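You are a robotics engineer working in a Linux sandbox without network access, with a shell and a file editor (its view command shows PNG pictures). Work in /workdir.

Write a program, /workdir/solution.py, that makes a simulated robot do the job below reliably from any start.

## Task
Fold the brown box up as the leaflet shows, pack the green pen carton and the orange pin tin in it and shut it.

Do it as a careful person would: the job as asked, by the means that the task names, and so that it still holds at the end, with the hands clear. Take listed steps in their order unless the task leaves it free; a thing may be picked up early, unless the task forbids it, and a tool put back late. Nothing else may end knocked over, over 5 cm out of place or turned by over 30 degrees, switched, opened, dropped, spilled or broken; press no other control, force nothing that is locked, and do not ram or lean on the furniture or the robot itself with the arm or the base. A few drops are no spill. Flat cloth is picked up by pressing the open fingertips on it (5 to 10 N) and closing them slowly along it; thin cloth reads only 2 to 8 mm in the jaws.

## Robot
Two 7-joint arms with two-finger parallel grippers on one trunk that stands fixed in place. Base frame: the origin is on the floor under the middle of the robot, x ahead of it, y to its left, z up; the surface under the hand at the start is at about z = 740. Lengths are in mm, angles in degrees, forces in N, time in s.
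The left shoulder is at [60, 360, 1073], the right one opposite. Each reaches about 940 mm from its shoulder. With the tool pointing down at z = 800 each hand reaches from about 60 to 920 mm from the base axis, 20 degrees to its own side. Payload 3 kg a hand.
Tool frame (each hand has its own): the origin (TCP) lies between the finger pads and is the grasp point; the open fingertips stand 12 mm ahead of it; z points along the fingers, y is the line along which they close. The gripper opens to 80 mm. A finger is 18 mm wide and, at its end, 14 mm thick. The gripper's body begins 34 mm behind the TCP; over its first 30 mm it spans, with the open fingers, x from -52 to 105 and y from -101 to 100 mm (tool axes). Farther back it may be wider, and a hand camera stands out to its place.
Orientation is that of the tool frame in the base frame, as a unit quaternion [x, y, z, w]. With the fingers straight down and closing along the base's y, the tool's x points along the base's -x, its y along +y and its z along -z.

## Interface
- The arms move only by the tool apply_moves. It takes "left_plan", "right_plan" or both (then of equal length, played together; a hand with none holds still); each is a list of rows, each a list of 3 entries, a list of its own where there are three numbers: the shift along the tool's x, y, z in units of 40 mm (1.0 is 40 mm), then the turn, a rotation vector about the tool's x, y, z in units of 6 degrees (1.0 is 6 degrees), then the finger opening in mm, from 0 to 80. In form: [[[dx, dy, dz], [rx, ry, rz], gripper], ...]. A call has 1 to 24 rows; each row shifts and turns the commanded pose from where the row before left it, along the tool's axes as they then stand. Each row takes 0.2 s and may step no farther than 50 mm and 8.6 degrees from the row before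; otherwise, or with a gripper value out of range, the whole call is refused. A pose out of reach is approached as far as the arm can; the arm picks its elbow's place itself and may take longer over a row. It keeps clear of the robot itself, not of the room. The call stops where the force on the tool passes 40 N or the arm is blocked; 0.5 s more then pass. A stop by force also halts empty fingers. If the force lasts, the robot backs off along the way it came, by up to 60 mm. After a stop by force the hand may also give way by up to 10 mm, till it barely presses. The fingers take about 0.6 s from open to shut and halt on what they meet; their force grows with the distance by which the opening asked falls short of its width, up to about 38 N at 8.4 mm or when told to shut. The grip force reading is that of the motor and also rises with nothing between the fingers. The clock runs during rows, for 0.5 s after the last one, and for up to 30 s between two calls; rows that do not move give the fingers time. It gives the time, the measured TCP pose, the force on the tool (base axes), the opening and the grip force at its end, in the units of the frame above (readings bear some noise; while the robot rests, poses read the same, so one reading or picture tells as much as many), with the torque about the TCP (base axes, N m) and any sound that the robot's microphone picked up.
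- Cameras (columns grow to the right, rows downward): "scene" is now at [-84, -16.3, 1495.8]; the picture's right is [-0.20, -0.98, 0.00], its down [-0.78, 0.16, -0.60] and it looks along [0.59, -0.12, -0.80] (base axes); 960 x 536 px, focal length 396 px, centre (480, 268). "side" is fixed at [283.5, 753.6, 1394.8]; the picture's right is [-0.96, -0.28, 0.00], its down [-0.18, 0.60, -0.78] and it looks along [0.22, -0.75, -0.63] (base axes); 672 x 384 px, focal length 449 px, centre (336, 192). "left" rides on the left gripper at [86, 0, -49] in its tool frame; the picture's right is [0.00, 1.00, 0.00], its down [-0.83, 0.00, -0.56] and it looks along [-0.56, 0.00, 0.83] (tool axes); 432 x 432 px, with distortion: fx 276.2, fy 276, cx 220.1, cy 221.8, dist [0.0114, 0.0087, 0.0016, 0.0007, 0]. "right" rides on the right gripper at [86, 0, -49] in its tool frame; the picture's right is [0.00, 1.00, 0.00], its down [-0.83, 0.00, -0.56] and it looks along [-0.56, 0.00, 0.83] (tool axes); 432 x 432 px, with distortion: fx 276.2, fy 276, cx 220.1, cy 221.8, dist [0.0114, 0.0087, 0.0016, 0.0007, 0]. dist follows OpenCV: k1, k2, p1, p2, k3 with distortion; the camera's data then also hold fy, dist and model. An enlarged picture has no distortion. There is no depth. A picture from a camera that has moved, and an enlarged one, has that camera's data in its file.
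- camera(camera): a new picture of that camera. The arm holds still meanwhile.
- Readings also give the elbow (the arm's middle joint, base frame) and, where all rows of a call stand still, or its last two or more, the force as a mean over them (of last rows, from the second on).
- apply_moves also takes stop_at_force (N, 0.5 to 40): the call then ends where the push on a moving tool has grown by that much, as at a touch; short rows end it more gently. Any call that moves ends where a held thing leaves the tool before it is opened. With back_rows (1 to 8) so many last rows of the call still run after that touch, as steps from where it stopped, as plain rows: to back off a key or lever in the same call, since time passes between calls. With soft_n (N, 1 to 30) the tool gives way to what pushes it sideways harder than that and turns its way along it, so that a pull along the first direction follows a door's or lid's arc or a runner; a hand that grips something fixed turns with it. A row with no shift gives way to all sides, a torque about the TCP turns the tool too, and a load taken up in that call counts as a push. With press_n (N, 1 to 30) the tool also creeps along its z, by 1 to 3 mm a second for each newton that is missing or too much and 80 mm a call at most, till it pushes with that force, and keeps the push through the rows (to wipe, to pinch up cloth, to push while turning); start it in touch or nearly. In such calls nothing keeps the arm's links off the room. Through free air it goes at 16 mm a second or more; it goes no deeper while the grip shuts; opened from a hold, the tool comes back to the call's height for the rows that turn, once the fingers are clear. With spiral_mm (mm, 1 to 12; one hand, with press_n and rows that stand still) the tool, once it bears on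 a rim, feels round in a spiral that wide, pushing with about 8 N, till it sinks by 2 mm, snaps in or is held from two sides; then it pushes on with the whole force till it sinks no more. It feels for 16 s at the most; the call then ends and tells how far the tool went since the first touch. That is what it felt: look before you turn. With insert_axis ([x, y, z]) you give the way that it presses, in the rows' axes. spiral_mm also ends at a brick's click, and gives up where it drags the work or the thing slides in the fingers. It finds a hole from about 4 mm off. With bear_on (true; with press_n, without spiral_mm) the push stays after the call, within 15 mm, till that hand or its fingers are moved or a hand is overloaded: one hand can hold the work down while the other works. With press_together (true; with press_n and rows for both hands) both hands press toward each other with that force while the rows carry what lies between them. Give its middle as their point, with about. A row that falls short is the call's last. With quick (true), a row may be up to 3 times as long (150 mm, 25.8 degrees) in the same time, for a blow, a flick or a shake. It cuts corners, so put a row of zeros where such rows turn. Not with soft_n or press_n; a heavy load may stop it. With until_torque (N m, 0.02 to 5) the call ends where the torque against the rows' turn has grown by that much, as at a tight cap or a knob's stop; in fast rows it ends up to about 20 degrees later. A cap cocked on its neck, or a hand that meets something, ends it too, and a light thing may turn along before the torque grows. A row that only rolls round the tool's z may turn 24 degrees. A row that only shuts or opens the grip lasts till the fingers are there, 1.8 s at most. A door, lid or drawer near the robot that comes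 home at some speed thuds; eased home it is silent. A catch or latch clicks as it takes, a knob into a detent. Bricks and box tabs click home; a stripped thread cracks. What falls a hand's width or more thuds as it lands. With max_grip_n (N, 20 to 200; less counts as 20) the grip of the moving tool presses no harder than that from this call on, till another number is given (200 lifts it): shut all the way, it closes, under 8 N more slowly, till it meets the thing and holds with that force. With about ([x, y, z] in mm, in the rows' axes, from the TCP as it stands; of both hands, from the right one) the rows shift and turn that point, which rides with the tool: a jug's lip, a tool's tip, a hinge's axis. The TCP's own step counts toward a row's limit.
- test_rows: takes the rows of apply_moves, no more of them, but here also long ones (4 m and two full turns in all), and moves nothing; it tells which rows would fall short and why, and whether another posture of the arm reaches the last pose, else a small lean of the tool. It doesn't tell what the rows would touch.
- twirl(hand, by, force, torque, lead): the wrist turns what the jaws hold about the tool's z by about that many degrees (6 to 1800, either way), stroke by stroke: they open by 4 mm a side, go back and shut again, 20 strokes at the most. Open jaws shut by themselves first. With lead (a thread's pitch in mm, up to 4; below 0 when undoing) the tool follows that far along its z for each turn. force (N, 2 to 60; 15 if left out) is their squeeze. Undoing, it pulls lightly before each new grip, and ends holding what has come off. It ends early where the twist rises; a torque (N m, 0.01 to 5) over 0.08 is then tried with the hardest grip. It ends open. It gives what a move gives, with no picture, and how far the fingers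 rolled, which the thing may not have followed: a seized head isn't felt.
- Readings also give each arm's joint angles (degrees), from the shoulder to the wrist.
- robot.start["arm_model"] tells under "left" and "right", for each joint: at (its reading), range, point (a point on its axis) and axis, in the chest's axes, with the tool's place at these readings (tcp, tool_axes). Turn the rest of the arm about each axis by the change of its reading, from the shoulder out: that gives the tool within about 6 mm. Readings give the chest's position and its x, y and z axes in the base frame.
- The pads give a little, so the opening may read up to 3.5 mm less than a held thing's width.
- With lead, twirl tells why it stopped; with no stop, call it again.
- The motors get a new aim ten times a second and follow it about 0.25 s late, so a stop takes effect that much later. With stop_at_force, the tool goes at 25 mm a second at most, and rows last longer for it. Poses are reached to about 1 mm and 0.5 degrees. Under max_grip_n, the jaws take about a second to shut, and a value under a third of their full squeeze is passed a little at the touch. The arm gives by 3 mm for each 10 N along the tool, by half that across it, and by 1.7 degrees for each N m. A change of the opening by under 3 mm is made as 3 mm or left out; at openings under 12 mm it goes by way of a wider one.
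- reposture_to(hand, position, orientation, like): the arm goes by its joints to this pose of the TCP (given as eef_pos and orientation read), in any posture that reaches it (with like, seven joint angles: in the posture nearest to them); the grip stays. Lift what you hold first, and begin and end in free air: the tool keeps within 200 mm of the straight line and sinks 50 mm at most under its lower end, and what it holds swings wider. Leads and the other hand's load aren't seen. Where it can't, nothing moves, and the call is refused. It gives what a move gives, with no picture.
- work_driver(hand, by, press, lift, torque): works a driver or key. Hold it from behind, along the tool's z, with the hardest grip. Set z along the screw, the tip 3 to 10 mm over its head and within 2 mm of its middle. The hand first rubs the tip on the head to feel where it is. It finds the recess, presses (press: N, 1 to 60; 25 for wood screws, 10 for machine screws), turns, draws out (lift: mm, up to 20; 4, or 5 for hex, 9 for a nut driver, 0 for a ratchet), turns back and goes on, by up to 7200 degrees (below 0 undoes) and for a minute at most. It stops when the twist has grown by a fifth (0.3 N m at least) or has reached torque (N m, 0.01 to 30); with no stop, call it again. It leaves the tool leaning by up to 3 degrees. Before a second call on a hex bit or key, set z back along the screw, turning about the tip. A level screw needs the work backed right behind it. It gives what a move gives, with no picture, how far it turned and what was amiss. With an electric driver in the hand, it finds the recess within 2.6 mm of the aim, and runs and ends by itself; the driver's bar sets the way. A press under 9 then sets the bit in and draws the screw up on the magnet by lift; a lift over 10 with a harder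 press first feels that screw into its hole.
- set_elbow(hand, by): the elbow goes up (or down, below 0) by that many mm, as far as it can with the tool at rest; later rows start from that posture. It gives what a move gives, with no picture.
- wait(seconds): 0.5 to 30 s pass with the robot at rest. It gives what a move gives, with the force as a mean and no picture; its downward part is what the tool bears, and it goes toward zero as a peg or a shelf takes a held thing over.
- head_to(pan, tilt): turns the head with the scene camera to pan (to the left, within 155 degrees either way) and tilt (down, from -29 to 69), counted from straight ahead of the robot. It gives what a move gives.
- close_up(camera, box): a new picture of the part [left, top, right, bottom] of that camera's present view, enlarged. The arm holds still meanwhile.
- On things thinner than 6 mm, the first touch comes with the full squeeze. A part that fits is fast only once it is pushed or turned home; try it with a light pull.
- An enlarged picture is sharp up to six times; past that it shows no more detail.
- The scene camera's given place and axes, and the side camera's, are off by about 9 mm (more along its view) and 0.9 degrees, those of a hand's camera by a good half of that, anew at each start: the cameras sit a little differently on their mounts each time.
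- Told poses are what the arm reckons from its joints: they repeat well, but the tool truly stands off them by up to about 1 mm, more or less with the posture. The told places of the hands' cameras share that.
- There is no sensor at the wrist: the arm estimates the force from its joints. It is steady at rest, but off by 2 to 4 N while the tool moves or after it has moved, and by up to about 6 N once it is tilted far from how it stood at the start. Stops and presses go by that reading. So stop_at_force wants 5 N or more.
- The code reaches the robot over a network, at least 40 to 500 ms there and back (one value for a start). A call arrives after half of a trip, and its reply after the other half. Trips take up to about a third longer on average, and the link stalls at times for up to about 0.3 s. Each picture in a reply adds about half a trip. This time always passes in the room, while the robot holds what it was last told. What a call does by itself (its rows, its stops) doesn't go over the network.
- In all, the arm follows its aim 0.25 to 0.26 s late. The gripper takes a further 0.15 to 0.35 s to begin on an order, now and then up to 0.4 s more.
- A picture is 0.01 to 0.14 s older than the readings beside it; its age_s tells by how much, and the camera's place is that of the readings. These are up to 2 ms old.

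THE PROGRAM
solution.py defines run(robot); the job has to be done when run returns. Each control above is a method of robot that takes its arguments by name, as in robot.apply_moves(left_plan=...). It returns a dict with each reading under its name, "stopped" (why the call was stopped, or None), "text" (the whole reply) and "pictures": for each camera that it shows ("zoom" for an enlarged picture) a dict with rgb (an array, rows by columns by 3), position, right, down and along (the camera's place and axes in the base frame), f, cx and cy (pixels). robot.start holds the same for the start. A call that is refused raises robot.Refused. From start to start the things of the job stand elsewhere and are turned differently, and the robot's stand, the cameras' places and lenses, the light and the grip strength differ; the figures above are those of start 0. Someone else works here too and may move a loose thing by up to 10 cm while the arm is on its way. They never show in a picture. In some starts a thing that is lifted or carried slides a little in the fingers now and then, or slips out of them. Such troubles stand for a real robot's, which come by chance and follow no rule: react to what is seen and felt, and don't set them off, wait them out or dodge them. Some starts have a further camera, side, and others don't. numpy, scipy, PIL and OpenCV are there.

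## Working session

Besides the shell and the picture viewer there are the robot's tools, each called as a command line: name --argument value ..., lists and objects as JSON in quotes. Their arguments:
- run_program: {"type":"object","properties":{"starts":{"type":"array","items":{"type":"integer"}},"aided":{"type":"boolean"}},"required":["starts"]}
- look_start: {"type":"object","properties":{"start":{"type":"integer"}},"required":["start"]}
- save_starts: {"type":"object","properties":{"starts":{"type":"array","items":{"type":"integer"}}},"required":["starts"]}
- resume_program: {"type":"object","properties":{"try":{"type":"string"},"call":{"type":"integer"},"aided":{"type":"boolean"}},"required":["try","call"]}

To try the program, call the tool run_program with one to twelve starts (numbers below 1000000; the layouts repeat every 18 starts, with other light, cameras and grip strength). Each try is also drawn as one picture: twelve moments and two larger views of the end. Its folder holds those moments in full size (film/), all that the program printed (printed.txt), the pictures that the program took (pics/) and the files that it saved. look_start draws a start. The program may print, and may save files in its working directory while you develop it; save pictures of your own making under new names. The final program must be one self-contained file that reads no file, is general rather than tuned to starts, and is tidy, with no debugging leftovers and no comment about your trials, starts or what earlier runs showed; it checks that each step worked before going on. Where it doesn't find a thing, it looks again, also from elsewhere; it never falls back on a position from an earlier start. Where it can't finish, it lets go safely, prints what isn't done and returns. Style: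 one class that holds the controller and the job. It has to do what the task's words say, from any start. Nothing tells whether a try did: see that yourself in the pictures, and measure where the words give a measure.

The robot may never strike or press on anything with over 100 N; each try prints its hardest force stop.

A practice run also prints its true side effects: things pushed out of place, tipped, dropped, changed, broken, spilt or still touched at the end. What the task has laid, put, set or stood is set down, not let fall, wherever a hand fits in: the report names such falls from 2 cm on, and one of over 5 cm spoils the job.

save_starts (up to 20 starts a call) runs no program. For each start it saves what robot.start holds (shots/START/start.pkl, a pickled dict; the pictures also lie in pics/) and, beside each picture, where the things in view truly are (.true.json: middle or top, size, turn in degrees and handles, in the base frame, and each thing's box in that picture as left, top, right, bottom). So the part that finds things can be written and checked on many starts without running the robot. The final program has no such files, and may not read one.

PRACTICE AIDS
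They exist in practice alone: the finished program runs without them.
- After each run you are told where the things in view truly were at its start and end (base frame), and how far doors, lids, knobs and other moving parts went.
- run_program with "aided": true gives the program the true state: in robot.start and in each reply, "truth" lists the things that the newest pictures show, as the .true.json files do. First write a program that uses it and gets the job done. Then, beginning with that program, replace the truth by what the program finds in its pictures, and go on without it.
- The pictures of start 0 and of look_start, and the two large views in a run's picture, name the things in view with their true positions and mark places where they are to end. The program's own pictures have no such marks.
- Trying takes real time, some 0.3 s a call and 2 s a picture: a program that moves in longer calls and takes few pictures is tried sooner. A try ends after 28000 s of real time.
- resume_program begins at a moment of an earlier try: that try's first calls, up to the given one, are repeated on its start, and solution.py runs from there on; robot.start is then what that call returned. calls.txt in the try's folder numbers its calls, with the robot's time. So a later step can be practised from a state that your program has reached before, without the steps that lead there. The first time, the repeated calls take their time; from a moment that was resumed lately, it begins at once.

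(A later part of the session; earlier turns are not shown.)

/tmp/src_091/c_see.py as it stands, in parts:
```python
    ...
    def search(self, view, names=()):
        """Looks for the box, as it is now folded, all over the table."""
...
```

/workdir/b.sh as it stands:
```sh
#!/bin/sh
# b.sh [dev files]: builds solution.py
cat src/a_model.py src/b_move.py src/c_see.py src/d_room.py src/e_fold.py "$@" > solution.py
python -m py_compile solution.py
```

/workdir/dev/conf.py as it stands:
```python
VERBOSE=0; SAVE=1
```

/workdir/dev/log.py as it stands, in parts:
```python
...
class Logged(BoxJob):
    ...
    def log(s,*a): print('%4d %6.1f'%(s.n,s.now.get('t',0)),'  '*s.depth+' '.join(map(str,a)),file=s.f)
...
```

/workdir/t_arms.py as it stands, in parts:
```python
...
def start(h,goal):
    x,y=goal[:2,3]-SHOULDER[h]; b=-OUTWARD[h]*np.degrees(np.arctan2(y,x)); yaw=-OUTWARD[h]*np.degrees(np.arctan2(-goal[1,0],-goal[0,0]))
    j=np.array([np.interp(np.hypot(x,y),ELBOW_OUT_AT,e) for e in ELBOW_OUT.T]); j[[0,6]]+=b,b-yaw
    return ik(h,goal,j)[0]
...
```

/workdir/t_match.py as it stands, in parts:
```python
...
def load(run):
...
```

```bash
cd /workdir && grep -H "out of reach" runs/08[3-9]_start*/log.txt runs/091_start*/log.txt | sed -E 's/runs\///; s/\/log.txt: */ /; s/  +/ /g' | cut -c1-200 | head -30; python - <<'EOF'
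import pickle
s=pickle.load(open('/workdir/shots/2000/start.pkl','rb'))
for h in ('left','right'): print(h,[j['range'] for j in s['arm_model'][h]['joints']] if 'joints' in s['arm_model'][h] else s['arm_model'][h])
EOF
```

```text
083_start413 165 347.5 ! left hand out of reach, approached as far as the arm can: row 1
083_start436 177 345.5 ! left hand out of reach, approached as far as the arm can: row 1
083_start452 157 314.6 ! left hand out of reach, approached as far as the arm can: row 1
083_start457 96 196.6 ! left hand out of reach, approached as far as the arm can: row 1
083_start457 123 255.9 ! left hand out of reach, approached as far as the arm can: row 1
083_start457 157 319.7 ! left hand out of reach, approached as far as the arm can: row 1
083_start463 125 241.3 ! left hand out of reach, approached as far as the arm can: row 1
083_start463 159 304.6 ! left hand out of reach, approached as far as the arm can: row 1
083_start463 183 370.1 ! right hand out of reach, approached as far as the arm can: row 13 (row 13: joint 6 at its end (1 is at the shoulder); short by 4.0 mm and 1.0 degrees)
083_start468 156 297.4 ! left hand out of reach, approached as far as the arm can: row 1
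083_start470 156 299.0 ! left hand out of reach, approached as far as the arm can: row 1
084_start469 85 163.3 ! left hand out of reach, approached as far as the arm can: row 1
084_start469 119 221.8 ! left hand out of reach, approached as far as the arm can: row 1
084_start469 212 411.4 ! right hand out of reach, approached as far as the arm can: row 1
084_start469 245 480.1 ! right hand out of reach, approached as far as the arm can: row 1
084_start469 277 537.7 ! right hand out of reach, approached as far as the arm can: row 1
084_start486 172 313.4 ! left hand out of reach, approached as far as the arm can: row 1
084_start486 252 482.8 ! left hand out of reach, approached as far as the arm can: row 1
084_start486 287 555.2 ! right hand out of reach, approached as far as the arm can: row 1
084_start486 321 617.1 ! right hand out of reach, approached as far as the arm can: row 1
084_start486 345 664.5 ! right hand out of reach, approached as far as the arm can: row 1
084_start486 381 739.0 ! right hand out of reach, approached as far as the arm can: row 1
084_start492 156 330.7 ! left hand out of reach, approached as far as the arm can: row 1
084_start492 230 523.1 ! right hand out of reach, approached as far as the arm can: row 1
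084_start492 264 593.3 ! right hand out of reach, approached as far as the arm can: row 1
084_start492 297 673.8 ! right hand out of reach, approached as far as the arm can: row 1
084_start492 326 735.8 ! right hand out of reach, approached as far as the arm can: row 1
084_start494 144 271.9 ! left hand out of reach, approached as far as the arm can: row 1
084_start494 237 466.5 ! right hand out of reach, approached as far as the arm can: row 1
084_start494 261 513.9 ! right hand out of reach, approached as far as the arm can: row 1
left {'at': [-0.11, -25.82, 4.7, 154.81, 2.67, 51.01, 2.54], 'range': [[-164.0, 164.0], [-99.0, 99.0], [-164.0, 164.0], [6.0, 174.0], [-164.0, 164.0], [-33.0, 179.0], [-209.0, 119.0]], 'point': [[60.0, 360.0, 0.0], [60.0, 360.0, 0.0], [-77.6, 359.7, 284.5], [-3.6, 353.1, 320.3], [346.1, 334.3, 142.4], [346.1, 334.3, 142.4], [433.9, 330.5, 35.3]], 'axis': [[0.0, 0.0, -1.0], [-0.0019, 1.0, 0.0], [0.4355, 0.0008, -0.9002], [0.0718, 0.9968, 0.0356], [-0.776, 0.0334, 0.6299], [0.0425, 0.9991, -0.0006], [0.0009, 0.0005, 1.0]], 'slides': [False, False, False, False, False, False, False], 'tcp': [433.8, 330.4, -64.7], 'tool_axes': [[-1.0, -0.0017, 0.0009], [-0.0017, 1.0, -0.0005], [-0.0009, -0.0005, -1.0]]}
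right {'at': [20.6, -4.3, 4.86, 126.54, 0.43, 57.75, 25.17], 'range': [[-164.0, 164.0], [-99.0, 99.0], [-164.0, 164.0], [6.0, 174.0], [-164.0, 164.0], [-33.0, 179.0], [-209.0, 119.0]], 'point': [[60.0, -360.0, 0.0], [60.0, -360.0, 0.0], [37.8, -368.3, 315.1], [112.1, -333.0, 321.3], [445.4, -175.3, 186.1], [445.4, -175.3, 186.1], [525.0, -137.8, 79.1]], 'axis': [[0.0, 0.0, 1.0], [-0.3519, 0.936, 0.0], [-0.0702, -0.0264, 0.9972], [-0.4297, 0.903, -0.0063], [0.7651, 0.3603, -0.5337], [-0.426, 0.9047, 0.0001], [-0.0001, 0.0, -1.0]], 'slides': [False, False, False, False, False, False, False], 'tcp': [525.0, -137.8, -20.9], 'tool_axes': [[-1.0, -0.0008, 0.0001], [-0.0008, 1.0, 0.0], [-0.0001, 0.0, -1.0]]}
```

```bash
cd /workdir && grep -H "out of reach.*(row" runs/08[0-9]_start*/log.txt runs/091_start*/log.txt | sed -E 's/runs\///; s/\/log.txt: */ /; s/  +/ /g; s/out of reach, approached as far as the arm can//' | cut -c1-170 | head -30; python - <<'EOF'
import glob,re,numpy as np
for f in sorted(glob.glob('/workdir/runs/08[3-9]_start*/log.txt')+glob.glob('/workdir/runs/091_start*/log.txt')):
    for l in open(f):
        m=re.search(r'^ *(\d+).*elbow (left|right) \[(.*?)\] \[(.*?)\]',l)
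        if m:
            a,b=(np.array(m[i].split(),float) for i in (3,4)); k=1 if m[2]=='left' else -1
            if k*(b[1]-a[1])<-20: print(f.split('/')[-2],m[1],m[2],a,b)
EOF
```

```text
081_start456 377 779.1 ! right hand : row 2 (row 2: the arm is stretched; short by 17.0 mm and 0.0 degrees)
081_start456 379 780.7 ! right hand : row 1 (row 1: the arm is stretched; short by 4.0 mm and 3.0 degrees)
081_start456 384 789.1 ! right hand : row 1 (row 1: the arm is stretched; short by 14.0 mm and 0.0 degrees)
081_start456 390 804.0 ! right hand : row 13 (row 13: the arm is stretched; short by 16.0 mm and 7.0 degrees)
081_start456 392 805.8 ! right hand : row 1 (row 1: the arm is stretched; short by 6.0 mm and 3.0 degrees)
081_start456 397 814.4 ! right hand : row 1 (row 1: the arm is stretched; short by 21.0 mm and 0.0 degrees)
081_start456 403 829.9 ! right hand : row 13 (row 13: the arm is stretched; short by 16.0 mm and 7.0 degrees)
081_start456 405 831.8 ! right hand : row 1 (row 1: the arm is stretched; short by 9.0 mm and 5.0 degrees)
081_start456 410 840.1 ! right hand : row 1 (row 1: the arm is stretched; short by 20.0 mm and 0.0 degrees)
081_start456 416 856.4 ! right hand : row 13 (row 13: the arm is stretched; short by 16.0 mm and 7.0 degrees)
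081_start456 418 858.2 ! right hand : row 1 (row 1: the arm is stretched; short by 5.0 mm and 2.0 degrees)
081_start456 423 866.2 ! right hand : row 1 (row 1: the arm is stretched; short by 22.0 mm and 0.0 degrees)
082_start452 316 665.9 ! left hand : row 1 (row 1: the arm would meet the other arm; short by 16.0 mm and 0.0 degrees)
083_start463 183 370.1 ! right hand : row 13 (row 13: joint 6 at its end (1 is at the shoulder); short by 4.0 mm and 1.0 degrees)
084_start499 173 338.5 ! right hand : row 14 (row 14: joint 6 at its end (1 is at the shoulder); short by 6.0 mm and 2.0 degrees)
085_start535 158 349.4 ! right hand : row 15 (row 15: joint 6 at its end (1 is at the shoulder); short by 4.0 mm and 1.0 degrees)
085_start535 159 350.8 ! right hand : row 3 (row 3: joint 6 at its end (1 is at the shoulder); short by 3.0 mm and 1.0 degrees)
091_start2029 155 366.1 ! right hand : row 13 (row 13: joint 6 at its end (1 is at the shoulder); short by 5.0 mm and 2.0 degrees)
091_start2047 156 306.9 ! right hand : row 13 (row 13: joint 6 at its end (1 is at the shoulder); short by 4.0 mm and 1.0 degrees)
091_start2074 242 470.8 ! left hand : row 3 (row 3: the arm would meet the other arm; short by 17.0 mm and 0.0 degrees)
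091_start2074 237 right [ 196. -363. 1370.] [ 155. -102. 1250.]
```

```bash
cd /workdir && ./b.sh && awk 'length>120' solution.py | wc -l && wc -l solution.py && md5sum solution.py && cp solution.py /tmp/solution_092.py && grep -c "truth\|pickle" solution.py
```

```text
0
1435 solution.py
995b46f09d0d75323b313a0491c96c75  solution.py
0
```

run_program --starts '[1020,1021,1022,1023,1024,1025,1026,1027,1028,1029,1030,1031]'

```text
start 1020: the program ran to its end; ended at 910 s after 435 calls; force stops 0; side effects: none; picture: runs/092_start1020/film.png
truly, at the start (base frame, mm): brown box middle [441.0, 186.0, 742.0], turned -11.0 degrees; green pen carton middle [420.0, -125.0, 749.0], turned -156.0 degrees; brown box inside top [441.0, 187.0, 743.0], turned -11.0 degrees; orange pin tin middle [622.0, -49.0, 749.0], turned 139.0 degrees; box leaflet middle [766.0, 269.0, 873.0], turned -105.0 degrees; brown box right back ear middle [578.0, 269.0, 742.0], turned to -0.0 degrees (shut 90.0, open 0.0); brown box right lid wing middle [588.0, 378.0, 742.0], turned to -0.0 degrees (shut 90.0, open 0.0); brown box back wall middle [461.0, 293.0, 742.0], turned to -0.1 degrees (shut 90.0, open 0.0); brown box lid middle [481.0, 395.0, 742.0], turned to 0.1 degrees (shut 90.0, open 0.0); brown box right side middle [558.0, 164.0, 742.0], turned to -0.0 degrees (shut 90.0, open 0.0); brown box lid flap middle [499.0, 493.0, 741.0], turned to -0.0 degrees (shut 90.0, open 0.0); brown box left back ear middle [344.0, 314.0, 742.0], turned to -0.0 degrees (shut 90.0, open 0.0); brown box left lid wing middle [375.0, 419.0, 742.0], turned to -0.0 degrees (shut 90.0, open 0.0); brown box right front ear middle [538.0, 58.0, 742.0], turned to 0.0 degrees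 (shut 90.0, open 0.0); brown box left side middle [324.0, 208.0, 742.0], turned to -0.0 degrees (shut 90.0, open 0.0); brown box front wall middle [420.0, 78.0, 742.0], turned to 0.0 degrees (shut 90.0, open 0.0)
truly, at the end (base frame, mm): brown box middle [390.0, 18.0, 741.0], turned 1.0 degrees; green pen carton middle [392.0, 1.0, 752.0], turned -179.0 degrees; brown box inside top [390.0, 20.0, 743.0], turned 1.0 degrees; orange pin tin middle [389.0, 55.0, 752.0], turned 154.0 degrees; thumb nut middle [580.0, 700.0, 747.0], turned 90.0 degrees; die spring middle [660.0, 700.0, 752.0], turned 90.0 degrees
truly, parts that move: brown box right back ear turns from 90 (shut) to 0 (open) degrees: -0 at the start, -37.4 to 163.8 on the way, 89.5 at the end; brown box right lid wing turns from 90 (shut) to 0 (open) degrees: -0 at the start, -0 to 161.7 on the way, 94.4 at the end; brown box back wall turns from 90 (shut) to 0 (open) degrees: -0.1 at the start, -0.3 to 90.6 on the way, 87.8 at the end; brown box lid turns from 90 (shut) to 0 (open) degrees: 0.1 at the start, -0.6 to 94.1 on the way, 94.1 at the end; brown box right side turns from 90 (shut) to 0 (open) degrees: -0 at the start, -0 to 149.2 on the way, 91 at the end; brown box lid flap turns from 90 (shut) to 0 (open) degrees: -0 at the start, -0.1 to 109.8 on the way, 85.7 at the end; brown box left back ear turns from 90 (shut) to 0 (open) degrees: -0 at the start, -38 to 163.5 on the way, 89.5 at the end; brown box left lid wing turns from 90 (shut) to 0 (open) degrees: -0 at the start, -0 to 159.3 on the way, 93.1 at the end
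The box is folded, packed and shut.

start 1021: the program ran to its end; ended at 992 s after 493 calls; force stops 0; side effects: none; picture: runs/092_start1021/film.png
truly, at the start (base frame, mm): brown box middle [410.0, 121.0, 741.0], turned -18.0 degrees; green pen carton middle [497.0, -131.0, 749.0], turned -155.0 degrees; brown box inside top [410.0, 123.0, 743.0], turned -18.0 degrees; orange pin tin middle [640.0, -177.0, 749.0], turned -40.0 degrees; box leaflet middle [779.0, 276.0, 873.0], turned -71.0 degrees; brown box right lid wing middle [578.0, 295.0, 741.0], turned to 0.0 degrees (shut 90.0, open 0.0); brown box right back ear middle [556.0, 188.0, 741.0], turned to 0.0 degrees (shut 90.0, open 0.0); brown box lid middle [474.0, 324.0, 741.0], turned to 0.0 degrees (shut 90.0, open 0.0); brown box back wall middle [443.0, 225.0, 741.0], turned to -0.0 degrees (shut 90.0, open 0.0); brown box right side middle [523.0, 85.0, 741.0], turned to -0.0 degrees (shut 90.0, open 0.0); brown box lid flap middle [504.0, 419.0, 741.0], turned to 0.0 degrees (shut 90.0, open 0.0); brown box left lid wing middle [372.0, 360.0, 741.0], turned to 0.0 degrees (shut 90.0, open 0.0); brown box right front ear middle [491.0, -17.0, 741.0], turned to -0.0 degrees (shut 90.0, open 0.0); brown box left back ear middle [329.0, 259.0, 741.0], turned to 0.0 degrees (shut 90.0, open 0.0)
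truly, at the end (base frame, mm): brown box middle [442.0, -71.0, 741.0], turned 2.0 degrees; green pen carton middle [442.0, -87.0, 752.0], turned -178.0 degrees; brown box inside top [442.0, -69.0, 743.0], turned 2.0 degrees; orange pin tin middle [440.0, -33.0, 752.0], turned -69.0 degrees; thumb nut middle [580.0, 700.0, 747.0], turned 90.0 degrees; die spring middle [660.0, 700.0, 752.0], turned 90.0 degrees
truly, parts that move: brown box right lid wing turns from 90 (shut) to 0 (open) degrees: 0 at the start, 0 to 164 on the way, 95.8 at the end; brown box right back ear turns from 90 (shut) to 0 (open) degrees: 0 at the start, -31.4 to 162.3 on the way, 89.5 at the end; brown box lid turns from 90 (shut) to 0 (open) degrees: 0 at the start, -0.6 to 94.5 on the way, 94.5 at the end; brown box back wall turns from 90 (shut) to 0 (open) degrees: -0 at the start, -0.2 to 90.6 on the way, 87.9 at the end; brown box right side turns from 90 (shut) to 0 (open) degrees: -0 at the start, -0 to 147.8 on the way, 91 at the end; brown box lid flap turns from 90 (shut) to 0 (open) degrees: 0 at the start, 0 to 107.1 on the way, 85.3 at the end; brown box left lid wing turns from 90 (shut) to 0 (open) degrees: 0 at the start, 0 to 161.7 on the way, 94.4 at the end; brown box right front ear turns from 90 (shut) to 0 (open) degrees: -0 at the start, -31.5 to 154.6 on the way, 89.6 at the end
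The box is folded, packed and shut.

start 1022: the program ran to its end; ended at 789 s after 405 calls; force stops 0; side effects: none; picture: runs/092_start1022/film.png
truly, at the start (base frame, mm): brown box middle [580.0, 28.0, 741.0], turned -13.0 degrees; green pen carton middle [502.0, -152.0, 752.0], turned 168.0 degrees; brown box inside top [580.0, 29.0, 743.0], turned -13.0 degrees; orange pin tin middle [712.0, -192.0, 749.0], turned 134.0 degrees; brown box lid middle [627.0, 236.0, 741.0], turned to 0.0 degrees (shut 90.0, open 0.0); brown box left lid wing middle [523.0, 263.0, 741.0], turned to 0.0 degrees (shut 90.0, open 0.0); brown box lid flap middle [650.0, 332.0, 741.0], turned to 0.0 degrees (shut 90.0, open 0.0); brown box back wall middle [604.0, 134.0, 741.0], turned to 0.0 degrees (shut 90.0, open 0.0); brown box left back ear middle [488.0, 159.0, 741.0], turned to 0.0 degrees (shut 90.0, open 0.0); brown box right lid wing middle [734.0, 215.0, 741.0], turned to 0.0 degrees (shut 90.0, open 0.0); brown box right back ear middle [720.0, 106.0, 741.0], turned to 0.0 degrees (shut 90.0, open 0.0); brown box inner wall middle [542.0, -139.0, 741.0], turned to 0.0 degrees (shut 90.0, open 0.0); brown box wall top middle [548.0, -109.0, 741.0], turned to -0.0 degrees (shut 90.0, open 0.0); brown box left side middle [464.0, 54.0, 741.0], turned to 0.0 degrees (shut 90.0, open 0.0); brown box front wall middle [555.0, -79.0, 741.0], turned to -0.0 degrees (shut 90.0, open 0.0); brown box right front ear middle [672.0, -104.0, 742.0], turned to -0.0 degrees (shut 90.0, open 0.0)
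truly, at the end (base frame, mm): brown box middle [497.0, -87.0, 741.0], turned -1.0 degrees; green pen carton middle [499.0, -105.0, 752.0], turned 179.0 degrees; brown box inside top [497.0, -85.0, 743.0], turned -1.0 degrees; orange pin tin middle [498.0, -52.0, 752.0], turned 178.0 degrees; thumb nut middle [680.0, 650.0, 747.0], turned 90.0 degrees
truly, parts that move: brown box lid turns from 90 (shut) to 0 (open) degrees: 0 at the start, -0.5 to 94.2 on the way, 94.2 at the end; brown box left lid wing turns from 90 (shut) to 0 (open) degrees: 0 at the start, -0.1 to 161.7 on the way, 94.1 at the end; brown box lid flap turns from 90 (shut) to 0 (open) degrees: 0 at the start, -0.1 to 106.6 on the way, 85.6 at the end; brown box back wall turns from 90 (shut) to 0 (open) degrees: 0 at the start, -0.4 to 90.6 on the way, 87.8 at the end; brown box left back ear turns from 90 (shut) to 0 (open) degrees: 0 at the start, -33.1 to 161.2 on the way, 89.5 at the end; brown box right lid wing turns from 90 (shut) to 0 (open) degrees: 0 at the start, 0 to 161.9 on the way, 94.3 at the end; brown box right back ear turns from 90 (shut) to 0 (open) degrees: 0 at the start, -29.9 to 160.5 on the way, 89.5 at the end; brown box inner wall turns from 90 (shut) to 0 (open) degrees: 0 at the start, 0 to 129.1 on the way, 93.8 at the end
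The box is folded, packed and shut.

start 1023: the program ran to its end; ended at 900 s after 415 calls; force stops 0; side effects: none; picture: runs/092_start1023/film.png
truly, at the start (base frame, mm): brown box middle [449.0, 3.0, 742.0], turned -20.0 degrees; green pen carton middle [443.0, -193.0, 752.0], turned -118.0 degrees; brown box inside top [450.0, 4.0, 743.0], turned -20.0 degrees; orange pin tin middle [616.0, -181.0, 749.0], turned -162.0 degrees; brown box right lid wing middle [626.0, 168.0, 741.0], turned to 0.0 degrees (shut 90.0, open 0.0); brown box lid middle [524.0, 202.0, 741.0], turned to 0.0 degrees (shut 90.0, open 0.0); brown box lid flap middle [558.0, 295.0, 741.0], turned to 0.0 degrees (shut 90.0, open 0.0); brown box right back ear middle [598.0, 62.0, 741.0], turned to 0.0 degrees (shut 90.0, open 0.0); brown box back wall middle [487.0, 105.0, 741.0], turned to 0.0 degrees (shut 90.0, open 0.0); brown box left lid wing middle [423.0, 243.0, 741.0], turned to 0.0 degrees (shut 90.0, open 0.0); brown box left back ear middle [375.0, 145.0, 741.0], turned to 0.0 degrees (shut 90.0, open 0.0); brown box right front ear middle [523.0, -140.0, 742.0], turned to -0.0 degrees (shut 90.0, open 0.0); brown box right side middle [561.0, -39.0, 742.0], turned to 0.0 degrees (shut 90.0, open 0.0); brown box inner wall middle [389.0, -157.0, 741.0], turned to 0.0 degrees (shut 90.0, open 0.0); box leaflet middle [893.0, 15.0, 873.0], turned -102.0 degrees; brown box wall top middle [400.0, -129.0, 741.0], turned to 0.0 degrees (shut 90.0, open 0.0)
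truly, at the end (base frame, mm): brown box middle [533.0, -42.0, 741.0], turned 0.0 degrees; green pen carton middle [533.0, -58.0, 752.0], turned 180.0 degrees; brown box inside top [533.0, -40.0, 743.0], turned 0.0 degrees; orange pin tin middle [534.0, -6.0, 752.0], turned -117.0 degrees; thumb nut middle [580.0, 650.0, 747.0], turned 90.0 degrees; die spring middle [660.0, 650.0, 752.0], turned 90.0 degrees
truly, parts that move: brown box right lid wing turns from 90 (shut) to 0 (open) degrees: 0 at the start, 0 to 161.5 on the way, 94.5 at the end; brown box lid turns from 90 (shut) to 0 (open) degrees: 0 at the start, -0.8 to 94.6 on the way, 94.6 at the end; brown box lid flap turns from 90 (shut) to 0 (open) degrees: 0 at the start, -0.1 to 110.3 on the way, 85.2 at the end; brown box right back ear turns from 90 (shut) to 0 (open) degrees: 0 at the start, -42.4 to 163 on the way, 89.5 at the end; brown box back wall turns from 90 (shut) to 0 (open) degrees: 0 at the start, -0.2 to 90.6 on the way, 87.9 at the end; brown box left lid wing turns from 90 (shut) to 0 (open) degrees: 0 at the start, 0 to 164.3 on the way, 96.2 at the end; brown box left back ear turns from 90 (shut) to 0 (open) degrees: 0 at the start, -47.8 to 161.3 on the way, 89.5 at the end; brown box right front ear turns from 90 (shut) to 0 (open) degrees: -0 at the start, -42.5 to 155.8 on the way, 89.6 at the end
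The box is folded, packed and shut.

start 1024: the program ran to its end; ended at 891 s after 437 calls; force stops 0; side effects: none; picture: runs/092_start1024/film.png
truly, at the start (base frame, mm): brown box middle [478.0, 103.0, 741.0], turned -8.0 degrees; green pen carton middle [551.0, -151.0, 749.0], turned -4.0 degrees; brown box inside top [478.0, 105.0, 743.0], turned -8.0 degrees; orange pin tin middle [674.0, -101.0, 749.0], turned 89.0 degrees; brown box back wall middle [494.0, 211.0, 741.0], turned to -0.0 degrees (shut 90.0, open 0.0); brown box right back ear middle [612.0, 192.0, 741.0], turned to 0.0 degrees (shut 90.0, open 0.0); brown box right side middle [596.0, 86.0, 741.0], turned to 0.0 degrees (shut 90.0, open 0.0); brown box lid middle [509.0, 314.0, 741.0], turned to 0.0 degrees (shut 90.0, open 0.0); brown box left back ear middle [376.0, 227.0, 741.0], turned to 0.0 degrees (shut 90.0, open 0.0); brown box right lid wing middle [617.0, 302.0, 741.0], turned to 0.0 degrees (shut 90.0, open 0.0); brown box left side middle [360.0, 121.0, 741.0], turned to 0.0 degrees (shut 90.0, open 0.0); brown box front wall middle [462.0, -5.0, 741.0], turned to -0.0 degrees (shut 90.0, open 0.0); brown box left lid wing middle [403.0, 333.0, 741.0], turned to 0.0 degrees (shut 90.0, open 0.0); brown box right front ear middle [580.0, -21.0, 741.0], turned to -0.0 degrees (shut 90.0, open 0.0); brown box wall top middle [458.0, -36.0, 741.0], turned to -0.0 degrees (shut 90.0, open 0.0); brown box lid flap middle [524.0, 412.0, 741.0], turned to 0.0 degrees (shut 90.0, open 0.0)
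truly, at the end (base frame, mm): brown box middle [480.0, -11.0, 741.0], turned 1.0 degrees; green pen carton middle [481.0, -27.0, 752.0], turned 1.0 degrees; brown box inside top [480.0, -9.0, 743.0], turned 1.0 degrees; orange pin tin middle [479.0, 26.0, 752.0], turned 150.0 degrees; thumb nut middle [630.0, 700.0, 747.0], turned 90.0 degrees
truly, parts that move: brown box back wall turns from 90 (shut) to 0 (open) degrees: -0 at the start, -0.5 to 90.6 on the way, 87.8 at the end; brown box right back ear turns from 90 (shut) to 0 (open) degrees: 0 at the start, -39 to 162.9 on the way, 89.5 at the end; brown box right side turns from 90 (shut) to 0 (open) degrees: 0 at the start, 0 to 149.6 on the way, 91.1 at the end; brown box lid turns from 90 (shut) to 0 (open) degrees: 0 at the start, -0.5 to 93.6 on the way, 93.6 at the end; brown box left back ear turns from 90 (shut) to 0 (open) degrees: 0 at the start, -43.6 to 159.7 on the way, 89.5 at the end; brown box right lid wing turns from 90 (shut) to 0 (open) degrees: 0 at the start, 0 to 160.2 on the way, 93.5 at the end; brown box left side turns from 90 (shut) to 0 (open) degrees: 0 at the start, 0 to 150.8 on the way, 91.1 at the end; brown box front wall turns from 90 (shut) to 0 (open) degrees: -0 at the start, -0 to 90.5 on the way, 89.5 at the end
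The box is folded, packed and shut.

start 1025: the program ran to its end; ended at 870 s after 433 calls; force stops 0; side effects: none; picture: runs/092_start1025/film.png
truly, at the start (base frame, mm): brown box middle [448.0, 276.0, 741.0], turned -13.0 degrees; green pen carton middle [404.0, -44.0, 749.0], turned 102.0 degrees; brown box inside top [449.0, 278.0, 743.0], turned -13.0 degrees; orange pin tin middle [624.0, 46.0, 749.0], turned 79.0 degrees; brown box lid middle [496.0, 484.0, 741.0], turned to 0.0 degrees (shut 90.0, open 0.0); brown box right lid wing middle [603.0, 463.0, 741.0], turned to 0.0 degrees (shut 90.0, open 0.0); brown box back wall middle [473.0, 383.0, 741.0], turned to -0.0 degrees (shut 90.0, open 0.0); brown box right back ear middle [588.0, 354.0, 741.0], turned to 0.0 degrees (shut 90.0, open 0.0); brown box lid flap middle [519.0, 581.0, 741.0], turned to 0.0 degrees (shut 90.0, open 0.0); brown box left lid wing middle [392.0, 512.0, 741.0], turned to 0.0 degrees (shut 90.0, open 0.0); brown box left back ear middle [357.0, 408.0, 741.0], turned to 0.0 degrees (shut 90.0, open 0.0); brown box inner wall middle [410.0, 110.0, 741.0], turned to -0.0 degrees (shut 90.0, open 0.0); brown box wall top middle [417.0, 140.0, 741.0], turned to -0.0 degrees (shut 90.0, open 0.0); brown box right front ear middle [540.0, 144.0, 741.0], turned to -0.0 degrees (shut 90.0, open 0.0); brown box right side middle [564.0, 249.0, 741.0], turned to 0.0 degrees (shut 90.0, open 0.0); brown box front wall middle [424.0, 170.0, 741.0], turned to -0.0 degrees (shut 90.0, open 0.0)
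truly, at the end (base frame, mm): brown box middle [512.0, 70.0, 741.0], turned 1.0 degrees; green pen carton middle [514.0, 52.0, 752.0], turned 1.0 degrees; brown box inside top [512.0, 71.0, 743.0], turned 1.0 degrees; orange pin tin middle [512.0, 107.0, 752.0], turned 124.0 degrees; thumb nut middle [580.0, 800.0, 747.0], turned 90.0 degrees
truly, parts that move: brown box lid turns from 90 (shut) to 0 (open) degrees: 0 at the start, -0.7 to 94.6 on the way, 94.6 at the end; brown box right lid wing turns from 90 (shut) to 0 (open) degrees: 0 at the start, 0 to 162 on the way, 94.5 at the end; brown box back wall turns from 90 (shut) to 0 (open) degrees: -0 at the start, -0.2 to 90.6 on the way, 87.9 at the end; brown box right back ear turns from 90 (shut) to 0 (open) degrees: 0 at the start, -31.7 to 162.8 on the way, 89.5 at the end; brown box lid flap turns from 90 (shut) to 0 (open) degrees: 0 at the start, 0 to 107.6 on the way, 85.2 at the end; brown box left lid wing turns from 90 (shut) to 0 (open) degrees: 0 at the start, 0 to 162.3 on the way, 94.7 at the end; brown box left back ear turns from 90 (shut) to 0 (open) degrees: 0 at the start, -44.8 to 161.3 on the way, 89.5 at the end; brown box inner wall turns from 90 (shut) to 0 (open) degrees: -0 at the start, -0 to 128.8 on the way, 96.2 at the end
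The box is folded, packed and shut.

start 1026: the program ran to its end; ended at 957 s after 476 calls; force stops 1, the hardest at 40 N; side effects: none; picture: runs/092_start1026/film.png
truly, at the start (base frame, mm): brown box middle [574.0, 65.0, 741.0], turned -14.0 degrees; green pen carton middle [402.0, -190.0, 749.0], turned 144.0 degrees; brown box inside top [575.0, 67.0, 743.0], turned -14.0 degrees; orange pin tin middle [562.0, -185.0, 749.0], turned 175.0 degrees; brown box back wall middle [601.0, 171.0, 741.0], turned to -0.0 degrees (shut 90.0, open 0.0); brown box left back ear middle [485.0, 198.0, 741.0], turned to 0.0 degrees (shut 90.0, open 0.0); brown box lid middle [626.0, 272.0, 741.0], turned to 0.0 degrees (shut 90.0, open 0.0); brown box left lid wing middle [522.0, 302.0, 741.0], turned to 0.0 degrees (shut 90.0, open 0.0); brown box right back ear middle [716.0, 140.0, 741.0], turned to 0.0 degrees (shut 90.0, open 0.0); brown box left side middle [459.0, 94.0, 741.0], turned to 0.0 degrees (shut 90.0, open 0.0); brown box right lid wing middle [732.0, 249.0, 741.0], turned to 0.0 degrees (shut 90.0, open 0.0); brown box right side middle [690.0, 36.0, 741.0], turned to 0.0 degrees (shut 90.0, open 0.0); brown box inner wall middle [533.0, -100.0, 741.0], turned to -0.0 degrees (shut 90.0, open 0.0); brown box lid flap middle [650.0, 368.0, 741.0], turned to 0.0 degrees (shut 90.0, open 0.0); brown box wall top middle [540.0, -71.0, 741.0], turned to -0.0 degrees (shut 90.0, open 0.0); box leaflet middle [871.0, 55.0, 873.0], turned -97.0 degrees
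truly, at the end (base frame, mm): brown box middle [468.0, -130.0, 741.0], turned -1.0 degrees; green pen carton middle [471.0, -147.0, 752.0], turned -180.0 degrees; brown box inside top [468.0, -128.0, 743.0], turned -1.0 degrees; orange pin tin middle [472.0, -93.0, 752.0], turned -155.0 degrees; thumb nut middle [580.0, 650.0, 747.0], turned 90.0 degrees; die spring middle [660.0, 650.0, 752.0], turned 90.0 degrees; brown box wall top middle [467.0, -208.0, 796.0], turned to 91.8 degrees (shut 90.0, open 0.0); brown box left front ear middle [405.0, -207.0, 769.0], turned to 89.6 degrees (shut 90.0, open 0.0); brown box front wall middle [467.0, -211.0, 769.0], turned to 89.5 degrees (shut 90.0, open 0.0); brown box inner wall middle [467.0, -204.0, 769.0], turned to 87.4 degrees (shut 90.0, open 0.0)
truly, parts that move: brown box back wall turns from 90 (shut) to 0 (open) degrees: -0 at the start, -1.2 to 90.6 on the way, 87.9 at the end; brown box left back ear turns from 90 (shut) to 0 (open) degrees: 0 at the start, -45 to 161.1 on the way, 89.5 at the end; brown box lid turns from 90 (shut) to 0 (open) degrees: 0 at the start, -0.6 to 94.5 on the way, 94.5 at the end; brown box left lid wing turns from 90 (shut) to 0 (open) degrees: 0 at the start, 0 to 164.2 on the way, 95.8 at the end; brown box right back ear turns from 90 (shut) to 0 (open) degrees: 0 at the start, -40.4 to 160.7 on the way, 89.5 at the end; brown box left side turns from 90 (shut) to 0 (open) degrees: 0 at the start, -0.1 to 151.1 on the way, 90.2 at the end; brown box right lid wing turns from 90 (shut) to 0 (open) degrees: 0 at the start, 0 to 164 on the way, 95.6 at the end; brown box right side turns from 90 (shut) to 0 (open) degrees: 0 at the start, 0 to 150 on the way, 91.1 at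 the end
The box is folded, packed and shut.

start 1027: the program ran to its end; ended at 791 s after 404 calls; force stops 0; side effects: none; picture: runs/092_start1027/film.png
truly, at the start (base frame, mm): brown box middle [479.0, 23.0, 741.0], turned 1.0 degrees; green pen carton middle [638.0, -214.0, 749.0], turned 41.0 degrees; brown box inside top [479.0, 25.0, 743.0], turned 1.0 degrees; orange pin tin middle [756.0, -207.0, 749.0], turned 170.0 degrees; brown box right lid wing middle [583.0, 242.0, 741.0], turned to 0.0 degrees (shut 90.0, open 0.0); brown box right back ear middle [596.0, 133.0, 741.0], turned to 0.0 degrees (shut 90.0, open 0.0); brown box back wall middle [477.0, 132.0, 741.0], turned to -0.0 degrees (shut 90.0, open 0.0); brown box lid middle [475.0, 236.0, 741.0], turned to 0.0 degrees (shut 90.0, open 0.0); brown box right side middle [599.0, 25.0, 741.0], turned to -0.0 degrees (shut 90.0, open 0.0); brown box lid flap middle [473.0, 335.0, 741.0], turned to 0.0 degrees (shut 90.0, open 0.0); brown box left lid wing middle [367.0, 237.0, 741.0], turned to 0.0 degrees (shut 90.0, open 0.0); brown box left back ear middle [358.0, 128.0, 741.0], turned to 0.0 degrees (shut 90.0, open 0.0); box leaflet middle [852.0, 182.0, 873.0], turned -82.0 degrees; brown box left side middle [360.0, 20.0, 741.0], turned to -0.0 degrees (shut 90.0, open 0.0); brown box inner wall middle [483.0, -148.0, 741.0], turned to -0.0 degrees (shut 90.0, open 0.0); brown box right front ear middle [601.0, -82.0, 741.0], turned to -0.0 degrees (shut 90.0, open 0.0)
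truly, at the end (base frame, mm): brown box middle [489.0, -100.0, 741.0], turned -1.0 degrees; green pen carton middle [490.0, -116.0, 752.0], turned -1.0 degrees; brown box inside top [489.0, -98.0, 743.0], turned -1.0 degrees; orange pin tin middle [490.0, -62.0, 752.0], turned -147.0 degrees; thumb nut middle [680.0, 600.0, 747.0], turned 90.0 degrees
truly, parts that move: brown box right lid wing turns from 90 (shut) to 0 (open) degrees: 0 at the start, 0 to 162.4 on the way, 94.5 at the end; brown box right back ear turns from 90 (shut) to 0 (open) degrees: 0 at the start, -27.9 to 161.9 on the way, 89.5 at the end; brown box back wall turns from 90 (shut) to 0 (open) degrees: -0 at the start, -0.4 to 90.6 on the way, 87.8 at the end; brown box lid turns from 90 (shut) to 0 (open) degrees: 0 at the start, -0.7 to 93.1 on the way, 93.1 at the end; brown box right side turns from 90 (shut) to 0 (open) degrees: -0 at the start, -0 to 146.9 on the way, 90.4 at the end; brown box lid flap turns from 90 (shut) to 0 (open) degrees: 0 at the start, 0 to 107 on the way, 86.7 at the end; brown box left lid wing turns from 90 (shut) to 0 (open) degrees: 0 at the start, -0.1 to 163.9 on the way, 95.7 at the end; brown box left back ear turns from 90 (shut) to 0 (open) degrees: 0 at the start, -51 to 164.1 on the way, 89.5 at the end
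The box is folded, packed and shut.

start 1028: the program ran to its end; ended at 871 s after 435 calls; force stops 0; side effects: none; picture: runs/092_start1028/film.png
truly, at the start (base frame, mm): brown box middle [463.0, 215.0, 741.0], turned -18.0 degrees; green pen carton middle [331.0, -44.0, 749.0], turned -58.0 degrees; brown box inside top [464.0, 217.0, 743.0], turned -18.0 degrees; orange pin tin middle [500.0, -65.0, 749.0], turned -158.0 degrees; brown box lid middle [530.0, 418.0, 741.0], turned to 0.0 degrees (shut 90.0, open 0.0); brown box back wall middle [497.0, 319.0, 741.0], turned to -0.0 degrees (shut 90.0, open 0.0); brown box right lid wing middle [634.0, 387.0, 741.0], turned to 0.0 degrees (shut 90.0, open 0.0); brown box left lid wing middle [428.0, 455.0, 741.0], turned to 0.0 degrees (shut 90.0, open 0.0); brown box lid flap middle [561.0, 512.0, 741.0], turned to 0.0 degrees (shut 90.0, open 0.0); brown box right back ear middle [610.0, 280.0, 741.0], turned to 0.0 degrees (shut 90.0, open 0.0); brown box left back ear middle [384.0, 354.0, 741.0], turned to 0.0 degrees (shut 90.0, open 0.0); box leaflet middle [776.0, 148.0, 873.0], turned -79.0 degrees; brown box right front ear middle [542.0, 76.0, 741.0], turned to -0.0 degrees (shut 90.0, open 0.0); brown box right side middle [576.0, 178.0, 741.0], turned to 0.0 degrees (shut 90.0, open 0.0); brown box left side middle [350.0, 252.0, 741.0], turned to 0.0 degrees (shut 90.0, open 0.0); brown box inner wall middle [410.0, 53.0, 741.0], turned to -0.0 degrees (shut 90.0, open 0.0)
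truly, at the end (base frame, mm): brown box middle [392.0, -12.0, 741.0], turned 1.0 degrees; green pen carton middle [394.0, -29.0, 752.0], turned -179.0 degrees; brown box inside top [392.0, -10.0, 743.0], turned 1.0 degrees; orange pin tin middle [391.0, 28.0, 752.0], turned -113.0 degrees; thumb nut middle [530.0, 750.0, 747.0], turned 90.0 degrees; die spring middle [610.0, 750.0, 752.0], turned 90.0 degrees
truly, parts that move: brown box lid turns from 90 (shut) to 0 (open) degrees: 0 at the start, -0.6 to 93.9 on the way, 93.9 at the end; brown box back wall turns from 90 (shut) to 0 (open) degrees: -0 at the start, -0.4 to 90.6 on the way, 87.8 at the end; brown box right lid wing turns from 90 (shut) to 0 (open) degrees: 0 at the start, 0 to 162.4 on the way, 94.7 at the end; brown box left lid wing turns from 90 (shut) to 0 (open) degrees: 0 at the start, 0 to 163.4 on the way, 95.2 at the end; brown box lid flap turns from 90 (shut) to 0 (open) degrees: 0 at the start, 0 to 106.6 on the way, 86 at the end; brown box right back ear turns from 90 (shut) to 0 (open) degrees: 0 at the start, -38.8 to 163.2 on the way, 89.5 at the end; brown box left back ear turns from 90 (shut) to 0 (open) degrees: 0 at the start, -36.4 to 161.8 on the way, 89.5 at the end; brown box right front ear turns from 90 (shut) to 0 (open) degrees: -0 at the start, -38.8 to 155.6 on the way, 89.6 at the end
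The box is folded, packed and shut.

start 1029: the program ran to its end; ended at 994 s after 482 calls; force stops 2, the hardest at 44 N; side effects: none; picture: runs/092_start1029/film.png
truly, at the start (base frame, mm): brown box middle [418.0, 165.0, 742.0], turned 2.0 degrees; green pen carton middle [498.0, -8.0, 752.0], turned -163.0 degrees; brown box inside top [418.0, 167.0, 743.0], turned 2.0 degrees; orange pin tin middle [511.0, -100.0, 749.0], turned 87.0 degrees; brown box right lid wing middle [519.0, 385.0, 741.0], turned to 0.0 degrees (shut 90.0, open 0.0); brown box inner wall middle [424.0, -5.0, 741.0], turned to 0.0 degrees (shut 90.0, open 0.0); brown box wall top middle [423.0, 25.0, 741.0], turned to -0.0 degrees (shut 90.0, open 0.0); brown box lid middle [411.0, 378.0, 741.0], turned to 0.0 degrees (shut 90.0, open 0.0); brown box right back ear middle [533.0, 277.0, 741.0], turned to 0.0 degrees (shut 90.0, open 0.0); brown box lid flap middle [407.0, 477.0, 741.0], turned to 0.0 degrees (shut 90.0, open 0.0); brown box right front ear middle [541.0, 62.0, 741.0], turned to -0.0 degrees (shut 90.0, open 0.0); brown box front wall middle [422.0, 56.0, 741.0], turned to -0.0 degrees (shut 90.0, open 0.0); brown box back wall middle [414.0, 274.0, 741.0], turned to 0.0 degrees (shut 90.0, open 0.0); brown box left lid wing middle [302.0, 378.0, 741.0], turned to 0.0 degrees (shut 90.0, open 0.0); brown box left front ear middle [303.0, 53.0, 742.0], turned to -0.0 degrees (shut 90.0, open 0.0); brown box right side middle [537.0, 169.0, 742.0], turned to 0.0 degrees (shut 90.0, open 0.0)
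truly, at the end (base frame, mm): brown box middle [456.0, -27.0, 741.0], turned -4.0 degrees; green pen carton middle [457.0, -45.0, 752.0], turned 176.0 degrees; brown box inside top [456.0, -25.0, 743.0], turned -4.0 degrees; orange pin tin middle [460.0, 10.0, 752.0], turned 69.0 degrees; thumb nut middle [580.0, 800.0, 747.0], turned 90.0 degrees
truly, parts that move: brown box right lid wing turns from 90 (shut) to 0 (open) degrees: 0 at the start, 0 to 161.1 on the way, 94 at the end; brown box inner wall turns from 90 (shut) to 0 (open) degrees: 0 at the start, 0 to 128.2 on the way, 97.2 at the end; brown box wall top turns from 90 (shut) to 0 (open) degrees: -0 at the start, -0 to 90.1 on the way, 82 at the end; brown box lid turns from 90 (shut) to 0 (open) degrees: 0 at the start, -0.7 to 94 on the way, 94 at the end; brown box right back ear turns from 90 (shut) to 0 (open) degrees: 0 at the start, -30.8 to 163.3 on the way, 89.5 at the end; brown box lid flap turns from 90 (shut) to 0 (open) degrees: 0 at the start, -5.6 to 109.1 on the way, 85.9 at the end; brown box right front ear turns from 90 (shut) to 0 (open) degrees: -0 at the start, -30.9 to 157.1 on the way, 89.6 at the end; brown box front wall turns from 90 (shut) to 0 (open) degrees: -0 at the start, -0 to 90.5 on the way, 89.5 at the end
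The box is folded, packed and shut.

start 1030: the program ran to its end; ended at 975 s after 449 calls; force stops 0; side effects: none; picture: runs/092_start1030/film.png
truly, at the start (base frame, mm): brown box middle [413.0, 92.0, 742.0], turned -17.0 degrees; green pen carton middle [379.0, -244.0, 749.0], turned -30.0 degrees; brown box inside top [413.0, 93.0, 743.0], turned -17.0 degrees; orange pin tin middle [516.0, -177.0, 749.0], turned -36.0 degrees; box leaflet middle [720.0, 52.0, 873.0], turned -93.0 degrees; brown box right back ear middle [558.0, 161.0, 742.0], turned to -0.0 degrees (shut 90.0, open 0.0); brown box right lid wing middle [578.0, 269.0, 742.0], turned to -0.0 degrees (shut 90.0, open 0.0); brown box right side middle [527.0, 58.0, 742.0], turned to -0.0 degrees (shut 90.0, open 0.0); brown box back wall middle [444.0, 196.0, 742.0], turned to -0.1 degrees (shut 90.0, open 0.0); brown box lid middle [474.0, 296.0, 742.0], turned to 0.1 degrees (shut 90.0, open 0.0); brown box lid flap middle [502.0, 391.0, 741.0], turned to -0.0 degrees (shut 90.0, open 0.0); brown box right front ear middle [496.0, -45.0, 742.0], turned to 0.0 degrees (shut 90.0, open 0.0); brown box left lid wing middle [371.0, 330.0, 742.0], turned to -0.0 degrees (shut 90.0, open 0.0); brown box inner wall middle [364.0, -72.0, 742.0], turned to 0.0 degrees (shut 90.0, open 0.0); brown box left back ear middle [329.0, 229.0, 742.0], turned to -0.0 degrees (shut 90.0, open 0.0); brown box wall top middle [373.0, -43.0, 742.0], turned to -0.0 degrees (shut 90.0, open 0.0)
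truly, at the end (base frame, mm): brown box middle [410.0, -198.0, 741.0], turned 0.0 degrees; green pen carton middle [409.0, -213.0, 752.0], turned -1.0 degrees; brown box inside top [410.0, -196.0, 743.0], turned 0.0 degrees; orange pin tin middle [411.0, -160.0, 752.0], turned 54.0 degrees; thumb nut middle [530.0, 600.0, 747.0], turned 90.0 degrees; brown box wall top middle [409.0, -276.0, 796.0], turned to 92.7 degrees (shut 90.0, open 0.0); die spring middle [610.0, 600.0, 752.0], turned 90.0 degrees; brown box front wall middle [409.0, -279.0, 769.0], turned to 89.5 degrees (shut 90.0, open 0.0); brown box inner wall middle [409.0, -272.0, 769.0], turned to 86.6 degrees (shut 90.0, open 0.0); brown box left front ear middle [348.0, -276.0, 768.0], turned to 89.6 degrees (shut 90.0, open 0.0); brown box right front ear middle [471.0, -276.0, 769.0], turned to 89.6 degrees (shut 90.0, open 0.0); brown box lid flap middle [409.0, -268.0, 768.0], turned to 85.5 degrees (shut 90.0, open 0.0); brown box lid middle [410.0, -191.0, 794.0], turned to 94.3 degrees (shut 90.0, open 0.0); press bar middle [710.0, 600.0, 760.0], turned -94.0 degrees
truly, parts that move: brown box right back ear turns from 90 (shut) to 0 (open) degrees: -0 at the start, -36.9 to 164.4 on the way, 89.5 at the end; brown box right lid wing turns from 90 (shut) to 0 (open) degrees: -0 at the start, -0 to 163.2 on the way, 95.4 at the end; brown box right side turns from 90 (shut) to 0 (open) degrees: -0 at the start, -0 to 149.1 on the way, 90.2 at the end; brown box back wall turns from 90 (shut) to 0 (open) degrees: -0.1 at the start, -1 to 90.6 on the way, 87.9 at the end; brown box lid turns from 90 (shut) to 0 (open) degrees: 0.1 at the start, -0.6 to 94.3 on the way, 94.3 at the end;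 brown box lid flap turns from 90 (shut) to 0 (open) degrees: -0 at the start, -0.1 to 109.4 on the way, 85.5 at the end; brown box right front ear turns from 90 (shut) to 0 (open) degrees: 0 at the start, -36.9 to 155 on the way, 89.6 at the end; brown box left lid wing turns from 90 (shut) to 0 (open) degrees: -0 at the start, -0 to 164.5 on the way, 96.2 at the end
The box is folded, packed and shut.

start 1031: the program ran to its end; ended at 810 s after 414 calls; force stops 2, the hardest at 40 N; side effects: none; picture: runs/092_start1031/film.png
truly, at the start (base frame, mm): brown box middle [493.0, 136.0, 742.0], turned 8.0 degrees; green pen carton middle [496.0, -169.0, 749.0], turned 150.0 degrees; brown box inside top [493.0, 138.0, 743.0], turned 8.0 degrees; orange pin tin middle [679.0, -115.0, 749.0], turned -70.0 degrees; brown box back wall middle [477.0, 244.0, 742.0], turned to -0.1 degrees (shut 90.0, open 0.0); brown box right back ear middle [595.0, 260.0, 742.0], turned to -0.0 degrees (shut 90.0, open 0.0); brown box lid middle [462.0, 347.0, 742.0], turned to 0.1 degrees (shut 90.0, open 0.0); brown box left back ear middle [359.0, 225.0, 742.0], turned to -0.0 degrees (shut 90.0, open 0.0); brown box right side middle [611.0, 153.0, 742.0], turned to -0.0 degrees (shut 90.0, open 0.0); brown box left side middle [375.0, 119.0, 742.0], turned to -0.0 degrees (shut 90.0, open 0.0); brown box right lid wing middle [568.0, 366.0, 742.0], turned to -0.0 degrees (shut 90.0, open 0.0); brown box left lid wing middle [354.0, 335.0, 742.0], turned to -0.0 degrees (shut 90.0, open 0.0); brown box inner wall middle [518.0, -33.0, 742.0], turned to 0.0 degrees (shut 90.0, open 0.0); brown box front wall middle [509.0, 28.0, 742.0], turned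 to 0.0 degrees (shut 90.0, open 0.0); brown box wall top middle [513.0, -3.0, 742.0], turned to -0.0 degrees (shut 90.0, open 0.0); brown box right front ear middle [626.0, 47.0, 742.0], turned to 0.0 degrees (shut 90.0, open 0.0)
truly, at the end (base frame, mm): brown box middle [493.0, -116.0, 741.0], turned 4.0 degrees; green pen carton middle [495.0, -134.0, 752.0], turned -176.0 degrees; brown box inside top [493.0, -114.0, 743.0], turned 4.0 degrees; orange pin tin middle [491.0, -81.0, 752.0], turned -6.0 degrees; thumb nut middle [630.0, 700.0, 747.0], turned 90.0 degrees; brown box wall top middle [499.0, -194.0, 797.0], turned to 83.3 degrees (shut 90.0, open 0.0)
truly, parts that move: brown box back wall turns from 90 (shut) to 0 (open) degrees: -0.1 at the start, -0.4 to 90.6 on the way, 87.8 at the end; brown box right back ear turns from 90 (shut) to 0 (open) degrees: -0 at the start, -33.1 to 161.6 on the way, 89.5 at the end; brown box lid turns from 90 (shut) to 0 (open) degrees: 0.1 at the start, -0.5 to 93.7 on the way, 93.7 at the end; brown box left back ear turns from 90 (shut) to 0 (open) degrees: -0 at the start, -40.4 to 162.7 on the way, 89.5 at the end; brown box right side turns from 90 (shut) to 0 (open) degrees: -0 at the start, -0 to 148.2 on the way, 90.8 at the end; brown box left side turns from 90 (shut) to 0 (open) degrees: -0 at the start, -0 to 150 on the way, 90.9 at the end; brown box right lid wing turns from 90 (shut) to 0 (open) degrees: -0 at the start, -0 to 162.9 on the way, 94.9 at the end; brown box left lid wing turns from 90 (shut) to 0 (open) degrees: -0 at the start, -0 to 161.8 on the way, 94.4 at the end
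The box is folded, packed and shut.
```

```bash
cd /workdir && md5sum solution.py /tmp/solution_092.py && wc -l solution.py && ls runs | tail -15 && ls runs/092_start1029 && for d in runs/092_start*; do echo "== $d"; cat $d/printed.txt | tail -8; done
```

```text
995b46f09d0d75323b313a0491c96c75  solution.py
995b46f09d0d75323b313a0491c96c75  /tmp/solution_092.py
1435 solution.py
091_start609
091_start611
091_start612
092_start1020
092_start1021
092_start1022
092_start1023
092_start1024
092_start1025
092_start1026
092_start1027
092_start1028
092_start1029
092_start1030
092_start1031
calls.txt
film
film.png
pics
printed.txt
solution.py
== runs/092_start1020
The box is folded, packed and shut.
== runs/092_start1021
The box is folded, packed and shut.
== runs/092_start1022
The box is folded, packed and shut.
== runs/092_start1023
The box is folded, packed and shut.
== runs/092_start1024
The box is folded, packed and shut.
== runs/092_start1025
The box is folded, packed and shut.
== runs/092_start1026
The box is folded, packed and shut.
== runs/092_start1027
The box is folded, packed and shut.
== runs/092_start1028
The box is folded, packed and shut.
== runs/092_start1029
The box is folded, packed and shut.
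== runs/092_start1030
The box is folded, packed and shut.
== runs/092_start1031
The box is folded, packed and shut.
```

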